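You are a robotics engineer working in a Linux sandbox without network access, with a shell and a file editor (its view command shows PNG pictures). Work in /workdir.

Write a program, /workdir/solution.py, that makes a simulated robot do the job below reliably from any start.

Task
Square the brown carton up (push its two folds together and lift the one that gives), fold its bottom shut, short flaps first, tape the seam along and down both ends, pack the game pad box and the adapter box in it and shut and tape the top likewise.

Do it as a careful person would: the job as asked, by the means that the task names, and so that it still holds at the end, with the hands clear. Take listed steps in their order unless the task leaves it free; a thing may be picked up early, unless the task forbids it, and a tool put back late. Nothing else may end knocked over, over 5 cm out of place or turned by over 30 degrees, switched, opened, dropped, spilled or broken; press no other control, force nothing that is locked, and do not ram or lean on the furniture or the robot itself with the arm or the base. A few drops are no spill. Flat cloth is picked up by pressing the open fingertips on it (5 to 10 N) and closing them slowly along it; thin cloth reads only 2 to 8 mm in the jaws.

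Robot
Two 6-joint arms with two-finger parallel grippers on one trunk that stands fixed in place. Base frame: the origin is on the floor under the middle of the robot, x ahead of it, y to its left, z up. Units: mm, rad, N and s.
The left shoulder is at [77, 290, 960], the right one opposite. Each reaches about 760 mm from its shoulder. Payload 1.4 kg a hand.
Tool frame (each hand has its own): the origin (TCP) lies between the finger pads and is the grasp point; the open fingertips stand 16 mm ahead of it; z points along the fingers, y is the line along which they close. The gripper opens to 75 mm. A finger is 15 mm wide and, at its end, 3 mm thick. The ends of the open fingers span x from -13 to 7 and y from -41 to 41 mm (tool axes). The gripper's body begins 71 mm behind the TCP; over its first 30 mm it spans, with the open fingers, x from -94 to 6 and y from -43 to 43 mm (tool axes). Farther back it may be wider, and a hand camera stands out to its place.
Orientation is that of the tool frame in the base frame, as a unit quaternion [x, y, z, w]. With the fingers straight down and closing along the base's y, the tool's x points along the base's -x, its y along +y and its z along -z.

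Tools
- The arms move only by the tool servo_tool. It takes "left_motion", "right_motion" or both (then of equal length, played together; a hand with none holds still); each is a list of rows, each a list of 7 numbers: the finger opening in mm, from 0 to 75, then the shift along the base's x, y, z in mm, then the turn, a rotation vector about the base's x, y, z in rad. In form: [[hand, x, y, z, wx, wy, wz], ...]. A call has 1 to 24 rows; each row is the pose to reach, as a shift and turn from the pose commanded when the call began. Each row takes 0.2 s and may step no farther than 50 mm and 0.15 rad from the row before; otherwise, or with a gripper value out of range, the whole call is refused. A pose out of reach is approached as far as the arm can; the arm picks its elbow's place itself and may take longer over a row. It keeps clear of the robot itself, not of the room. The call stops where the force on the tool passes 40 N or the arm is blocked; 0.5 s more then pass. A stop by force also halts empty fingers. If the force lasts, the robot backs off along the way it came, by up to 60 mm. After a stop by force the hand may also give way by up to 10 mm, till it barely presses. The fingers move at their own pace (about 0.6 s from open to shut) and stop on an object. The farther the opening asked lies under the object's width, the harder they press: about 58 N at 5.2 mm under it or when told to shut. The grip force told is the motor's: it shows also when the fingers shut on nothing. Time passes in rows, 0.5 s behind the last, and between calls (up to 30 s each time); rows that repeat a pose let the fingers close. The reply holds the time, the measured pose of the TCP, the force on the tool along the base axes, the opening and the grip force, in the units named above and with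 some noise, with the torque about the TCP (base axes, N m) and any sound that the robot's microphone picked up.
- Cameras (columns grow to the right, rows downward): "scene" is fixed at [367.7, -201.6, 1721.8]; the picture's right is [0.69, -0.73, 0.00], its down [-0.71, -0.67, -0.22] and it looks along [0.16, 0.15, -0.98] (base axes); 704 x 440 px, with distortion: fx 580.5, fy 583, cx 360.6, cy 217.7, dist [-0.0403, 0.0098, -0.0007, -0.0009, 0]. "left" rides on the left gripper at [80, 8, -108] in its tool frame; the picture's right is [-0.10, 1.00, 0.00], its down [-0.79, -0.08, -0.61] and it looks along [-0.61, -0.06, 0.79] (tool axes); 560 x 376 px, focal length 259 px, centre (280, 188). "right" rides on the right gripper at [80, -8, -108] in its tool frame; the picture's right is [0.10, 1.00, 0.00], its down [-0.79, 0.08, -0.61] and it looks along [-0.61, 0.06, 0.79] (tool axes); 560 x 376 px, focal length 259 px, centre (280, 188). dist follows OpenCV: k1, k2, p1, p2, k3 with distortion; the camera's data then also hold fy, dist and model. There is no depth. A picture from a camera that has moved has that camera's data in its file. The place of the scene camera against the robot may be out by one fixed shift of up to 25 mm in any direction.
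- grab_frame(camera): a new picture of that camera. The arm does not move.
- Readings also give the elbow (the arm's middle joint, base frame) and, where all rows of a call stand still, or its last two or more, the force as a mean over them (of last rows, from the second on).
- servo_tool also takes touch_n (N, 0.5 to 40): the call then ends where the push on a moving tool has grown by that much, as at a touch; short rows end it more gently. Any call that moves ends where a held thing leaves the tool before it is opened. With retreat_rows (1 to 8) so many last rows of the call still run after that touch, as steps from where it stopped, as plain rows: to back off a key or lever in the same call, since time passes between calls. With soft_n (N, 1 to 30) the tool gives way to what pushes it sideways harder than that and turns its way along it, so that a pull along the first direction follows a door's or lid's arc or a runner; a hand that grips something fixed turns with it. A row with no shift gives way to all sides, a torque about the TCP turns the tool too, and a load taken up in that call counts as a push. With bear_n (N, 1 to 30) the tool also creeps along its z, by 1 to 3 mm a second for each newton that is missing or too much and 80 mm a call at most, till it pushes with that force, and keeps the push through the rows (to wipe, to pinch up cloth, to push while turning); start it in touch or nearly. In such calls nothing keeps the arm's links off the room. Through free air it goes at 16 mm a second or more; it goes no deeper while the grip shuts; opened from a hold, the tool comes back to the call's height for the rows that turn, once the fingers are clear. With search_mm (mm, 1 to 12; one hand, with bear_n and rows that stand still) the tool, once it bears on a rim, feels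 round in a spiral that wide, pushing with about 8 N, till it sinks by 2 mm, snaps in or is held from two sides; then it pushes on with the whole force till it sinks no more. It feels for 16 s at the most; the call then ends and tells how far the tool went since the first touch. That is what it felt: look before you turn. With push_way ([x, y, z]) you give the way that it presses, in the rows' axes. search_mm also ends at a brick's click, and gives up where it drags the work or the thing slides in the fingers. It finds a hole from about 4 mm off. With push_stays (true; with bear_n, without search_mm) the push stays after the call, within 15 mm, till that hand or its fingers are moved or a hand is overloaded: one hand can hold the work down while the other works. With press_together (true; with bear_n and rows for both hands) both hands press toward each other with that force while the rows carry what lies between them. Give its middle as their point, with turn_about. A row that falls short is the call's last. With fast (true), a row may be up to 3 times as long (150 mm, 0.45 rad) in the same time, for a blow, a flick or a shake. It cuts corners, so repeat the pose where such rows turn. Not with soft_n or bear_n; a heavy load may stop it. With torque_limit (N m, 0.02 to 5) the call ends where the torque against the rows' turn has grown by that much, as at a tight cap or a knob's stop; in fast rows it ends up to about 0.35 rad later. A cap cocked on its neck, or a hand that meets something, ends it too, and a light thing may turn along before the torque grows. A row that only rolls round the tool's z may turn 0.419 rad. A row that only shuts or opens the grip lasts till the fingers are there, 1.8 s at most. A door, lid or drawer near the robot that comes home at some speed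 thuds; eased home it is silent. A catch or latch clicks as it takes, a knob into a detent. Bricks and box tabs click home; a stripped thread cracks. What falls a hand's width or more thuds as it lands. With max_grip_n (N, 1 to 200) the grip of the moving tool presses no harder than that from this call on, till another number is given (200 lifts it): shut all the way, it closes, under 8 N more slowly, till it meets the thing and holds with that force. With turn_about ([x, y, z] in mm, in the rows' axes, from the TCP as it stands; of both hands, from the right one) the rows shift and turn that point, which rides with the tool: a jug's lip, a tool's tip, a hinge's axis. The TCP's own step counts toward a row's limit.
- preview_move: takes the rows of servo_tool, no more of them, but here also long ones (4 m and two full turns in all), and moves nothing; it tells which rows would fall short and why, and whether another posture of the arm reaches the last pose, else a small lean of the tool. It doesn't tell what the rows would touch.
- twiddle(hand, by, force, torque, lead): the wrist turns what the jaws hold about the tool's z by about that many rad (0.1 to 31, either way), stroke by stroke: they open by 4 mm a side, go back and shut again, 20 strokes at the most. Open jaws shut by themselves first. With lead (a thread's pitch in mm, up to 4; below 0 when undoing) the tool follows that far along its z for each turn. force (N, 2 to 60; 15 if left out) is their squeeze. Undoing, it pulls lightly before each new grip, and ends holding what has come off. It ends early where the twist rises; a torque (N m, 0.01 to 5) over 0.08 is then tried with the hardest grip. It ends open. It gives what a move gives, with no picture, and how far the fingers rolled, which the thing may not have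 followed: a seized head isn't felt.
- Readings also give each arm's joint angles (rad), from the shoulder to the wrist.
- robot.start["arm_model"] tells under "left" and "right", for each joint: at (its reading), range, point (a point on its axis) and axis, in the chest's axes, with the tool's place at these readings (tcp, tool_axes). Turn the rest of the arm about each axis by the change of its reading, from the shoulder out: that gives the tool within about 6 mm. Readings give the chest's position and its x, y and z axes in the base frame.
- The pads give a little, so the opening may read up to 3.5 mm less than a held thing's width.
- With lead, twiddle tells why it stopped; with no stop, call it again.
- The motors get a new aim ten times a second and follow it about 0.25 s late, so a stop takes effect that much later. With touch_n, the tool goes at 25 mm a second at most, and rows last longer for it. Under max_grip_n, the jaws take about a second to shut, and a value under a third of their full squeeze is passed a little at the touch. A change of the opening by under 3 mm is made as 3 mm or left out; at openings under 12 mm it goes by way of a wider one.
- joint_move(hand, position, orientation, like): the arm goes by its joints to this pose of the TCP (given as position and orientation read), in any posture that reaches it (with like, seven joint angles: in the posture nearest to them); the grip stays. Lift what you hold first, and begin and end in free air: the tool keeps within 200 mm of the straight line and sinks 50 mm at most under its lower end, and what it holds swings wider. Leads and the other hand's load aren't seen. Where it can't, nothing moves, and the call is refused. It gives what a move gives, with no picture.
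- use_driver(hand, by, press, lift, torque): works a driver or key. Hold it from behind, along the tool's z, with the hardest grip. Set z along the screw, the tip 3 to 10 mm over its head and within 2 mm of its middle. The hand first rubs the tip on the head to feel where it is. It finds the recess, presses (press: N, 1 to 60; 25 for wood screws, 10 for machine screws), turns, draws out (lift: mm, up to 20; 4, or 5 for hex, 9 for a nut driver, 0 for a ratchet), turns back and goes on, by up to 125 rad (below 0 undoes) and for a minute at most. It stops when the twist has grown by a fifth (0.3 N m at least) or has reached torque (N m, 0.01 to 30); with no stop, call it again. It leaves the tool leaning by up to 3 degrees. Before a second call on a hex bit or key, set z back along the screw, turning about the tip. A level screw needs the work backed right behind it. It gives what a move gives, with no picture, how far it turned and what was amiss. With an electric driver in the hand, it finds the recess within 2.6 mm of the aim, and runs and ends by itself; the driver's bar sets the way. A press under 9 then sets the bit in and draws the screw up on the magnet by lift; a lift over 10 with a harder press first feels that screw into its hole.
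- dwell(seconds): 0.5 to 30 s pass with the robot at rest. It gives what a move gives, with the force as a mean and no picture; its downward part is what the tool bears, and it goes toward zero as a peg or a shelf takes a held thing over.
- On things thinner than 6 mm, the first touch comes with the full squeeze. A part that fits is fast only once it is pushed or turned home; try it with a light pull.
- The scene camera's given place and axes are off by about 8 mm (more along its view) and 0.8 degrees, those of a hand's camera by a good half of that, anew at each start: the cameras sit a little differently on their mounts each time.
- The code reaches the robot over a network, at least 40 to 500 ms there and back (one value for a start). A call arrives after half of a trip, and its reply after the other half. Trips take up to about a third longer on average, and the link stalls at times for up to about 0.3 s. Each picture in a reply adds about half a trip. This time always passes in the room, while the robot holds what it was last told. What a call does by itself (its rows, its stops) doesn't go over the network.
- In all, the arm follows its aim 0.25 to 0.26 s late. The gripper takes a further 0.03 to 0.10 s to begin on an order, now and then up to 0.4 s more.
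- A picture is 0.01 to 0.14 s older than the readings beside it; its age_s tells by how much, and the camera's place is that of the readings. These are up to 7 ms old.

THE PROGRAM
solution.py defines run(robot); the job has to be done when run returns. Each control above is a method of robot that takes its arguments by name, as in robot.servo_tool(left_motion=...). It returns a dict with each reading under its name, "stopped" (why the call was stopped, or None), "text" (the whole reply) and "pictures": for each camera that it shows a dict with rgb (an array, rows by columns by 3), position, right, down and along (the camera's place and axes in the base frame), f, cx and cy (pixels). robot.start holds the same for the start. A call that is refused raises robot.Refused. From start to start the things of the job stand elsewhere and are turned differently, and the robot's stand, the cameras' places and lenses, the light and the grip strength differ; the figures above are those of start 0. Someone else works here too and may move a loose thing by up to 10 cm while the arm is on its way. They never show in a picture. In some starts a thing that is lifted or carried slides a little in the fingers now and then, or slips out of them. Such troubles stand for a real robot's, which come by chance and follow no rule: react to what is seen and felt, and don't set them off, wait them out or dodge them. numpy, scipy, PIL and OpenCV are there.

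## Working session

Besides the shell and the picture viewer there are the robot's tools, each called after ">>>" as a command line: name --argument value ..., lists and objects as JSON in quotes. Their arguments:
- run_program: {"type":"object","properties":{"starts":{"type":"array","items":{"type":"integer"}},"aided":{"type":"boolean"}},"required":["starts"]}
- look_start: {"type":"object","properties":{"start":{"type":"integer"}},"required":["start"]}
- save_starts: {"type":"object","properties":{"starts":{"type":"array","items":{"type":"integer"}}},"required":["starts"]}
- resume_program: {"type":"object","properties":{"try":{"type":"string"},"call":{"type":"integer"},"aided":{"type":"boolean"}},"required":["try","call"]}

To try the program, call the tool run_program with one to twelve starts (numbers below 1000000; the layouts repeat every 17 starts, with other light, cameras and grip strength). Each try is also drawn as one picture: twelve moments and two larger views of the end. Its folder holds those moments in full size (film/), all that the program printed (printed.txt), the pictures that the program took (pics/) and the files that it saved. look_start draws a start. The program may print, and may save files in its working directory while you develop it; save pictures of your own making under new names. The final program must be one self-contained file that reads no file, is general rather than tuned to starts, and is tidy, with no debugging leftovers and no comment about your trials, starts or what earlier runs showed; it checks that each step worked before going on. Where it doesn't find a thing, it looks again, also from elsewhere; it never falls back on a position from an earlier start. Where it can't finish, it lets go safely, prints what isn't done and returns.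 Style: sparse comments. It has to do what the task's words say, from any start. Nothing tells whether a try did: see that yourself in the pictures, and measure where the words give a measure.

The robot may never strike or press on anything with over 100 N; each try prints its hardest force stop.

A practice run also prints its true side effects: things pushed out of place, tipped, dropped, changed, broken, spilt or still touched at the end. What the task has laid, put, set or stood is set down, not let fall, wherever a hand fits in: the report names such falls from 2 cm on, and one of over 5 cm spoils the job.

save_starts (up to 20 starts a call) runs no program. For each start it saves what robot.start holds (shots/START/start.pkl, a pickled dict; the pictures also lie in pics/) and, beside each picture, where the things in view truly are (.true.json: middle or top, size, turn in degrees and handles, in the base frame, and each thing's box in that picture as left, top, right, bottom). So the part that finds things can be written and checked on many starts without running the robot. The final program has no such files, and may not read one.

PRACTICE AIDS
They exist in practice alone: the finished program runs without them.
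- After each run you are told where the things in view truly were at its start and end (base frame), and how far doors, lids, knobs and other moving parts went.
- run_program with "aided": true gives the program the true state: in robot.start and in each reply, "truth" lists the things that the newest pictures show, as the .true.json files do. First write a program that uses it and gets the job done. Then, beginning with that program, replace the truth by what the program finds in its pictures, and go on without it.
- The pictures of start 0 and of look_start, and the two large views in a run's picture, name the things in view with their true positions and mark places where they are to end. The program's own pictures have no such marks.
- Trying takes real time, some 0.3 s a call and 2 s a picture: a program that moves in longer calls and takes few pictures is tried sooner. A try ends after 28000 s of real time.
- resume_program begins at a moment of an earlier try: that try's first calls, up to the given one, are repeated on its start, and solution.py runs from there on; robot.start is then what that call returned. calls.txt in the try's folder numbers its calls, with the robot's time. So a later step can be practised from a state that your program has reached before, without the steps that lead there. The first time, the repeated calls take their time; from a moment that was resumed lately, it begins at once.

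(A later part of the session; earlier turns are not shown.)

View /workdir/tmp/a.png

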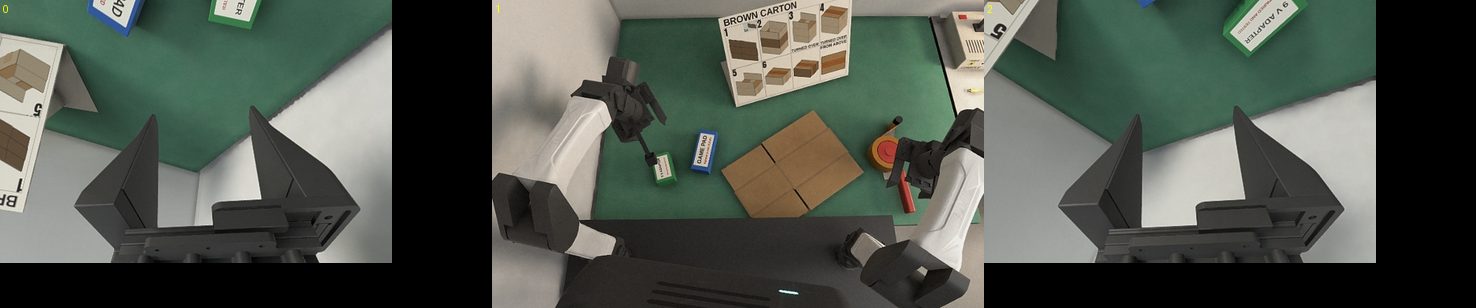

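```bash
cd /workdir && ls && wc -l prog/*.py src/*.py dry.py && cat mk lg p
```

```text
__pycache__
devlib.py
dry.py
lg
mk
mk.sh
mklib.sh
p
pics
prog
runs
shots
show.py
solution.py
src
start0
tmp
tools_montage.py
w
   129 prog/1_geometry.py
   317 prog/2_arm.py
   166 prog/3_see.py
   144 prog/4_things.py
   132 prog/5_job.py
   245 prog/6_steps.py
    24 src/c1.py
   218 src/core.py
    48 src/dbg.py
    79 src/dev.py
    41 src/e1.py
    27 src/e10.py
    18 src/e11.py
    14 src/e12.py
    12 src/e13.py
     8 src/e14.py
    16 src/e15.py
    20 src/e16.py
     5 src/e17.py
    23 src/e18.py
    20 src/e19.py
    56 src/e2.py
    46 src/e20.py
    61 src/e21.py
    43 src/e22.py
    17 src/e3.py
    40 src/e4.py
    25 src/e5.py
    31 src/e6.py
    21 src/e7.py
    29 src/e8.py
    24 src/e9.py
    17 src/f0.py
    12 src/f1.py
    41 src/f2.py
     4 src/f3.py
    10 src/f4.py
    27 src/gun0.py
   160 src/see.py
     3 src/t1.py
    15 src/t2.py
     8 src/vis0.py
    50 dry.py
  2446 total
#!/bin/bash
# mk LAST: dev build that stops after step LAST
cd /workdir; cat prog/*.py src/dev.py src/t1.py > solution.py; echo "LAST='$1'" >> solution.py; python3 -m py_compile solution.py
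#!/bin/bash
# lg RUN [START] [grep -v pattern]: prints logs
for d in /workdir/runs/$(printf %03d $1)_*${2}; do echo "#### $(basename $d)"; grep -v -E "${3:-^$}" $d/log.txt | cut -c1-${W:-200}; done
#!/bin/bash
# run stdin as python with devlib loaded
cd /workdir; (echo "from devlib import *"; cat) > w/_s.py; PYTHONPATH=/workdir:$PYTHONPATH python3 w/_s.py
```

```bash
cd /workdir && cat prog/1_geometry.py prog/2_arm.py
```

```text
"""Squares up a flat carton, shuts and tapes its bottom, packs two boxes in it, and shuts and tapes its top."""
import math
from itertools import product

import cv2
import numpy as np
from scipy.spatial.transform import Rotation

HANDS = ("left", "right")
SIDE = {"left": 1.0, "right": -1.0}
OTHER = {"left": "right", "right": "left"}
X, Y, Z = np.eye(3)
TABLE_Z = 740.0
rad = math.radians


class Failed(Exception):
    pass


class Stopped(Failed):
    pass


# ---------------------------------------------------------------- geometry

def vec(*a):
    return np.array(a, float)


def unit(v):
    v = np.asarray(v, float)
    return v / np.linalg.norm(v)


def sin(degrees):
    return math.sin(rad(degrees))


def cos(degrees):
    return math.cos(rad(degrees))


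def rot(v):
    return cv2.Rodrigues(np.asarray(v, float))[0]


def spin(axis, degrees):
    return rot(axis * rad(degrees))


def rotvec(R):
    return Rotation.from_matrix(R).as_rotvec()


def pose(p=(0, 0, 0), R=np.eye(3)):
    T = np.eye(4)
    T[:3, :3], T[:3, 3] = R, p
    return T


def placed(x, y, yaw, z=TABLE_Z):
    return pose((x, y, z), spin(Z, yaw))


def inv(T):
    return pose(-T[:3, :3].T @ T[:3, 3], T[:3, :3].T)


def at(T, p):
    return np.asarray(p, float) @ T[:3, :3].T + T[:3, 3]


def shifted(T, d):
    return pose(T[:3, 3] + d, T[:3, :3])


def nudged(T, d):
    """T moved by three shifts and three turns in its own axes."""
    return T @ pose(d[:3], rot(d[3:]))


def aim(z, x):
    """Tool axes with the fingers along z and the camera's side toward x."""
    z = unit(z)
    x = unit(np.asarray(x, float) - z * np.dot(x, z))
    return np.c_[x, np.cross(z, x), z]


def pointing(heading, pitch):
    """Tool axes with the fingers pitched down along a heading and the camera under them."""
    d = vec(cos(heading), sin(heading), 0)
    return aim(d * cos(pitch) - Z * sin(pitch), -d * sin(pitch) - Z * cos(pitch))


def blend(A, B, t):
    w = rotvec(B[:3, :3] @ A[:3, :3].T)
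    return pose(A[:3, 3] + t * (B[:3, 3] - A[:3, 3]), rot(w * t) @ A[:3, :3])


def gap(A, B):
    turn = np.clip((np.sum(A[:3, :3] * B[:3, :3]) - 1) / 2, -1, 1)
    return np.linalg.norm(A[:3, 3] - B[:3, 3]), math.acos(turn)


def wrap(degrees, period=360):
    return (degrees + period / 2) % period - period / 2


CORNERS = np.array([(i, j, k) for i in (0, 1) for j in (0, 1) for k in (0, 1)], float)
EDGES = np.array([(a, b) for a in range(8) for b in range(a) if a ^ b in (1, 2, 4)])


def block(origin, *sides):
    return origin + CORNERS @ np.array(sides, float)


def span(low, high):
    return vec(*low) + CORNERS * (vec(*high) - vec(*low))


def distances(points, blocks):
    """The signed distance from each point to the nearest block."""
    sides = blocks[:, [4, 2, 1]] - blocks[:, :1]
    size = np.linalg.norm(sides, axis=2)
    axes = (sides / size[..., None]).reshape(-1, 3)
    middle = (axes * np.repeat(blocks.mean(1), 3, 0)).sum(1)
    d = abs(points @ axes.T - middle).reshape(*points.shape[:-1], -1, 3) - size / 2
    return (np.linalg.norm(np.maximum(d, 0), axis=-1) + np.minimum(d.max(-1), 0)).min(-1)


# ---------------------------------------------------------------- arm model

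UPPER, FORE, FORE_BEND, WRIST, TOOL = 264.0, 252.3, 0.2401, 74.0, vec(43.8, 0, 166.4)
LOW = vec(-2.583, -1.536, 0.47, -1.536, 0.035, -2.059)
HIGH = vec(3.019, 2.059, 3.054, 1.536, 3.107, 2.059)
GAIN = vec(80, 80, 80, 10, 10, 10)
FLEX = vec(0.002, 0.002, 0.002, 0.006, 0.01, 0.01)
GIVE = 1 / GAIN + FLEX
TIP = vec(-3, 0, 16)


def joints_for(hand, T):
    """The joint angles for a tool pose; beyond the arm's length the third goes on falling below its limit."""
    s, R = SIDE[hand], T[:3, :3]
    w = T[:3, 3] - R @ TOOL - vec(60, 300 * s, 960)
    yaw = math.atan2(w[1], w[0])
    out, side = vec(math.cos(yaw), math.sin(yaw), 0), vec(-math.sin(yaw), math.cos(yaw), 0)
    pitch = math.atan2(R[:, 2] @ out, R[2, 2]) % (2 * math.pi)
    swing = math.asin(min(max(R[:, 2] @ side, -1), 1))
    r, h = w @ out - 20 - WRIST * math.sin(pitch), w[2] - WRIST * math.cos(pitch)
    c = (r * r + h * h - UPPER ** 2 - FORE ** 2) / (2 * UPPER * FORE)
    bend = math.acos(max(c, -1)) if c < 0.99 else 0.1415 - 3 * (c - 0.99)
    q2 = math.atan2(r, h) - math.atan2(FORE * math.sin(bend), UPPER + FORE * math.cos(bend))
    q3 = bend + FORE_BEND
    x0 = out * math.cos(pitch) - Z * math.sin(pitch)
    roll = math.atan2(-x0 @ R[:, 1], x0 @ R[:, 0])
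    return vec(-s * yaw, q2, q3, pitch - q2 - q3, math.pi / 2 + s * swing, -s * roll)


def links_for(hand, q):
    """Shoulder, elbow, wrist and wrist centre, and the tool's pose, for one set of joint angles or many."""
    s = SIDE[hand]
    q = np.moveaxis(np.asarray(q, float), -1, 0)[..., None]
    out, side = X * np.cos(q[0]) - s * Y * np.sin(q[0]), s * X * np.sin(q[0]) + Y * np.cos(q[0])
    pitch, swing, roll = q[1] + q[2] + q[3], s * (q[4] - math.pi / 2), -s * q[5]
    points = [vec(60, 300 * s, 960) + 20 * out]
    for length, a in ((UPPER, q[1]), (FORE, q[1] + q[2] - FORE_BEND), (WRIST, pitch)):
        points.append(points[-1] + length * (out * np.sin(a) + Z * np.cos(a)))
    ahead, x = out * np.sin(pitch) + Z * np.cos(pitch), out * np.cos(pitch) - Z * np.sin(pitch)
    y, z = side * np.cos(swing) - ahead * np.sin(swing), ahead * np.cos(swing) + side * np.sin(swing)
    T = np.zeros(out.shape[:-1] + (4, 4))
    T[..., :3, :3] = np.stack([x * np.cos(roll) + y * np.sin(roll), y * np.cos(roll) - x * np.sin(roll), z], -1)
    T[..., :3, 3], T[..., 3, 3] = points[-1] + T[..., :3, :3] @ TOOL, 1
    return np.stack(points, -2), T


def jacobian(hand, q, point=(0, 0, 0)):
    """How a point of the tool shifts (m) and how the tool turns with each joint."""
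    T = links_for(hand, q + 1e-5 * np.eye(7, 6))[1]
    p = T[:, :3, :3] @ vec(*point) + T[:, :3, 3]
    turn = T[:6, :3, :3] @ T[6, :3, :3].T
    return np.c_[(p[:6] - p[6]) / 1000, turn[:, [2, 0, 1], [1, 2, 0]]].T / 1e-5


def sag(hand, q):
    """How far the arm's own weight bends it beyond its readings."""
    P, T = links_for(hand, q)
    out = vec(math.cos(q[0]), -SIDE[hand] * math.sin(q[0]), 0)
    reach = np.vstack([(P[:3] + P[1:]) / 2, at(T, (-35, 0, -105))]) @ out
    torque = [vec(12.2, 8.4, 4.5, 9.5)[j:] @ (reach[j:] - P[j] @ out) / 1000 for j in range(3)]
    wrist = -9.5 * jacobian(hand, q, (-35, 0, -105))[2, 4]
    return vec(0, *torque, wrist, 0) * vec(0, 0.0021, 0.0006, 0.006, 0.011, 0)


def loaded(hand, T, *loads, torque=(0, 0, 0)):
    """The command under which the soft arm rests at T while it exerts these forces at these points of the tool."""
    q = joints_for(hand, T)
    wrench = np.r_[0, 0, 0, torque] + sum(np.r_[f, np.cross(T[:3, :3] @ p / 1000, f)] for f, p in loads)
    return links_for(hand, q + GIVE * (wrench @ jacobian(hand, q)))[1]


def tip_at(p, R):
    return pose(p - R @ TIP, R)


def backed(T, distance):
    return T @ pose((0, 0, -distance))


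def leaned(hand, T, degrees):
    """T turned about the fingertips so that the wrist comes nearer to the shoulder."""
    tip = at(T, TIP)
    return tip_at(tip, spin(unit(np.cross(tip - vec(60, 300 * SIDE[hand], 0), Z)), degrees) @ T[:3, :3])


def hand_balls(hand, width):
    """Balls (x, y, z, radius) that wrap the hand, in the tool's axes."""
    balls = [(-3 - 26 * t, s * (width / 2 + 2 + 8 * t), 11 - 72 * t, 6 + 15 * t) for t in (0, 0.2, 0.45, 0.7, 1)
             for s in (-1, 1)]
    balls += [(x, y, -88, 19) for x in (-77, -44, -11) for y in (-27, 0, 27)]
    balls += [(-44, 0, -125, 38), (-44, 0, -166, 42), (18, 0, -128, 12), (50, 4 * SIDE[hand], -124, 12)]
    return np.array(balls + [(87, 8 * SIDE[hand], -117, 21)])


ALONG_ARM = np.array([np.interp(np.r_[0.3:2.81:0.125], range(4), row) for row in np.eye(4)]).T


def arm_balls(hand, q, on_tool):
    """The middles and radii of balls that wrap the whole arm."""
    P, T = links_for(hand, q)
    tool = on_tool[:, :3] @ np.swapaxes(T[..., :3, :3], -1, -2) + T[..., None, :3, 3]
    return np.concatenate([ALONG_ARM @ P, tool], -2), np.r_[np.full(len(ALONG_ARM), 42.0), on_tool[:, 3]]


class Arm:
    """One arm. `now` and `aim` are true poses; `errors` hold what its readings and its camera's place are off by."""
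    USUAL = np.r_[np.radians([0, -1.7, 0.5, 0, 0, 0]), 0, 0, -4, np.zeros(6)]
    SPREAD = np.r_[np.radians([0.8, 0.7, 0.8, 3, 2, 3]), 12, 10, 6, 4, 4, 8, np.radians([0.5, 0.5, 0.5])]

    def __init__(self, hand):
        self.hand, self.errors, self.grip, self.load = hand, self.USUAL.copy(), 75.0, np.zeros((0, 4))
        self.read = self.sent = self.width = None

    def posture(self, bent=True):
        q = joints_for(self.hand, self.read)
        return q + sag(self.hand, q) - bent * FLEX * self.torque()

    def torque(self):
        return (joints_for(self.hand, self.sent) - joints_for(self.hand, self.read)) * GAIN

    def true(self, q, errors=None):
        errors = self.errors if errors is None else errors
        return shifted(links_for(self.hand, q + errors[:6])[1], errors[6:9])

    @property
    def now(self):
        return self.true(self.posture())

    @property
    def aim(self):
        q = joints_for(self.hand, self.sent)
        return self.true(q + sag(self.hand, q))

    @property
    def tip(self):
        return at(self.now, TIP)

    def motor_angles(self, T):
        q = joints_for(self.hand, shifted(T, -self.errors[6:9])) - self.errors[:6]
        return q - sag(self.hand, q)

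    def margin(self, *poses):
        """The least room (rad) that any joint has left at these poses."""
        q = np.array([self.motor_angles(T) for T in poses])
        return min((q - LOW).min(), (HIGH - q).min())

    def command(self, T):
        return links_for(self.hand, np.clip(self.motor_angles(T), LOW + 0.01, HIGH - 0.01))[1]

    def exerted(self, point=TIP):
        """The force that the hand exerts at this point of the tool, judged by how far the joints lag."""
        lever = jacobian(self.hand, joints_for(self.hand, self.now), point)[:3].T
        weight = vec(1, 1, 1, 4, 4, 4)
        return np.linalg.lstsq(lever * weight[:, None], self.torque() * weight, rcond=None)[0]

    def balls(self, q, width=None):
        width = max(self.grip, self.width) if width is None else width
        return arm_balls(self.hand, q, np.vstack([hand_balls(self.hand, width), self.load]))


# ---------------------------------------------------------------- motion

BODY = np.array([span((-400, -450, 797), (162, 450, 860)), span((-400, -100, 0), (-10, 100, 1700)),
                 span((10, -350, 800), (110, -250, 990)), span((10, 250, 800), (110, 350, 990))])


class Arms:
    def __init__(self, robot):
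        self.robot, self.heard, self.chance = robot, [], np.random.default_rng(0)
        self.left, self.right = Arm("left"), Arm("right")
        self.take(robot.start)
        self.let_be()

    def __getitem__(self, hand):
        return getattr(self, hand)

    def let_be(self):
        for h in HANDS:
            self[h].sent = self[h].read

    def take(self, reply):
        for line in reply.get("text", "").split("\n"):
            if line.startswith("heard:"):
                self.heard += line[6:].replace(",", " ").split()
        for h in HANDS:
            if h + "_position" in reply:
                self[h].read = pose(reply[h + "_position"], Rotation.from_quat(reply[h + "_orientation"]).as_matrix())
                self[h].width = reply[h + "_grip_width"]
        return reply

    def wait(self, seconds):
        self.take(self.robot.dwell(seconds=seconds))

    def play(self, tracks, grip=None, **options):
        """Runs through lists of poses, one a row."""
        for h, track in tracks.items():
            if self[h].margin(*track) < -0.12:
                raise Failed(f"the {h} hand does not reach that far")
        for h, width in (grip or {}).items():
            self[h].grip = width
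        n = max(map(len, tracks.values()))
        tracks = {h: [self[h].command(T) for T in t + t[-1:] * (n - len(t))] for h, t in tracks.items()}
        tracks = split_long_rows({h: [self[h].sent] + t for h, t in tracks.items()})
        for i in range(0, max(map(len, tracks.values())), 24):
            rows = {}
            for h, track in tracks.items():
                A = self[h].sent
                rows[h + "_motion"] = [
                    np.r_[self[h].grip, T[:3, 3] - A[:3, 3], rotvec(T[:3, :3] @ A[:3, :3].T)].tolist()
                    for T in track[i:i + 24]]
            reply = self.take(self.robot.servo_tool(**rows, **options))
            stopped = reply["stopped"] or ("out of reach" if "out of reach" in reply["text"] else None)
            if stopped:
                self.let_be()
                raise Stopped(stopped)
            for h, track in tracks.items():
                self[h].sent = track[i:i + 24][-1]

    def go(self, step=15.0, turn=0.08, rest=0, grip=None, options=None, **ways):
        """Moves each hand straight through its poses; the hands keep in step."""
        ways = {h: [self[h].aim] + (w if isinstance(w, list) else [w]) for h, w in ways.items()}
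        legs = max(map(len, ways.values()))
        ways = {h: w + w[-1:] * (legs - len(w)) for h, w in ways.items()}
        tracks = {h: [] for h in ways}
        for k in range(1, legs):
            n = max(1, math.ceil(max(max(d / step, a / turn) for d, a in (gap(*w[k - 1:k + 1]) for w in ways.values()))))
            for h, w in ways.items():
                tracks[h] += [blend(w[k - 1], w[k], (i + 1) / n) for i in range(n)]
        self.play({h: t + t[-1:] * rest for h, t in tracks.items()}, grip, **(options or {}))

    def fingers(self, rest=3, options=None, **widths):
        self.play({h: [self[h].aim] * rest for h in widths}, widths, **(options or {}))

    def settle(self, **goals):
        """Takes up what the joints' friction leaves between the hands and their goals."""
        for _ in range(3):
            if all(np.linalg.norm(self[h].tip - at(T, TIP)) < 2 for h, T in goals.items()):
                break
            rest = {h: joints_for(h, T) - joints_for(h, self[h].now) for h, T in goals.items()}
            self.play({h: [links_for(h, joints_for(h, self[h].aim) + np.clip(0.9 * d, -0.04, 0.04))[1]] * 2
                       for h, d in rest.items()})

    def room(self, hand, q, blocks, width=None):
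        """For each posture, how far the arm stays from these blocks and how near it may come to the other arm."""
        middles, radii = self[hand].balls(q, width)
        other = self[OTHER[hand]]
        far, sizes = other.balls(joints_for(other.hand, other.now))
        apart = np.linalg.norm(middles[..., None, :] - far, axis=-1) - sizes - radii[:, None]
        body = distances(middles[..., 12:, :], BODY) - radii[12:]
        own = np.linalg.norm(middles[..., 21:, None, :] - middles[..., None, :5, :], axis=-1).min(-1) - radii[21:] - 32
        return np.stack([(distances(middles, blocks) - radii).min(-1), apart.min((-1, -2)) - 30,
                         np.minimum(body.min(-1), own.min(-1)) - 8], -1)

    def ease(self, hand, poses):
        """What the joints have left (rad) at these poses, or less where the arm comes near the robot's body."""
        q = np.array([joints_for(hand, T) for T in poses])
        return min(self[hand].margin(*poses), self.room(hand, q, BODY, 60)[:, 2].min() / 150)

    def route(self, hand, goal, blocks, width):
        """A way through joint space that keeps clear of the blocks and of the robot, or None."""
        a, b = joints_for(hand, self[hand].aim), joints_for(hand, goal)
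        ends = self.room(hand, np.array([a, b]), blocks, width)
        low, high = np.minimum(np.minimum(a, b), LOW + 0.12), np.maximum(np.maximum(a, b), HIGH - 0.12)
        best, shortest = None, np.inf
        for attempt in range(900):
            if best is not None and (attempt == 1 or attempt > 250):
                break
            share = np.sort(self.chance.uniform(0, 1, (min(attempt, 1 + attempt % 3), 1)), 0)
            noise = self.chance.normal(0, 1, (len(share), 6)) * vec(1, 1, 1, 1.5, 1.5, 1) * self.chance.uniform(0.03, 0.5)
            stops = np.vstack([a, np.clip(a + share * (b - a) + noise - vec(0, 1, 0, 0, 0, 0) * abs(noise[:, 1:2]),
                                          low, high), b])
            length = np.r_[0, np.cumsum(np.linalg.norm(np.diff(stops, axis=0) * (500, 500, 400, 280, 200, 110), axis=1))]
            if length[-1] >= shortest:
                continue
            along = np.linspace(0, length[-1], int(length[-1] / 18) + 3)
            q = np.array([np.interp(along, length, column) for column in stops.T]).T
            need = np.minimum(ends[0] - 1 + 0.15 * along[:, None], ends[1] - 1 + 0.15 * along[::-1, None])
            if (self.room(hand, q, blocks, width) >= np.minimum(need, 25)).all():
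                best, shortest = q, length[-1]
        return best

    def travel(self, blocks, grip=None, speed=1.0, **goals):
        """Brings the hands to their goals through free air, one after the other."""
        waiting, grip = list(goals), grip or {}
        for _ in range(4 * len(goals)):
            h = waiting.pop(0)
            width = max(self[h].width, grip.get(h, 0))
            way = self.route(h, goals[h], blocks, width)
            try:
                if way is None:
                    waiting.append(h)
                else:
                    self.play({h: evenly(links_for(h, way)[1], 42 * speed, 0.13 * speed)}, {h: grip.get(h, self[h].grip)})
            except self.robot.Refused:
                waiting.append(h)
            if not waiting:
                return
        raise Failed(f"no free way for the {waiting[0]} hand")


def evenly(poses, step, turn):
    """Rows of even length along a list of poses."""
    along = np.cumsum([0] + [max(d / step, a / turn, 1e-6) for d, a in map(gap, poses, poses[1:])])
    places = np.interp(np.linspace(0, along[-1], math.ceil(along[-1]) + 1)[1:], along, range(len(poses)))
    return [blend(poses[int(t)], poses[min(int(t) + 1, len(poses) - 1)], t % 1) for t in places]


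def split_long_rows(tracks):
    """The rows after the first of each track, with rows put in where a step is longer than the robot takes."""
    rows = {h: [] for h in tracks}
    for k in range(1, max(map(len, tracks.values()))):
        n = max(1, math.ceil(max(max(d / 48, a / 0.145) for d, a in (gap(*t[k - 1:k + 1]) for t in tracks.values()))))
        for h, t in tracks.items():
            rows[h] += [blend(t[k - 1], t[k], (i + 1) / n) for i in range(n)]
    return rows
```

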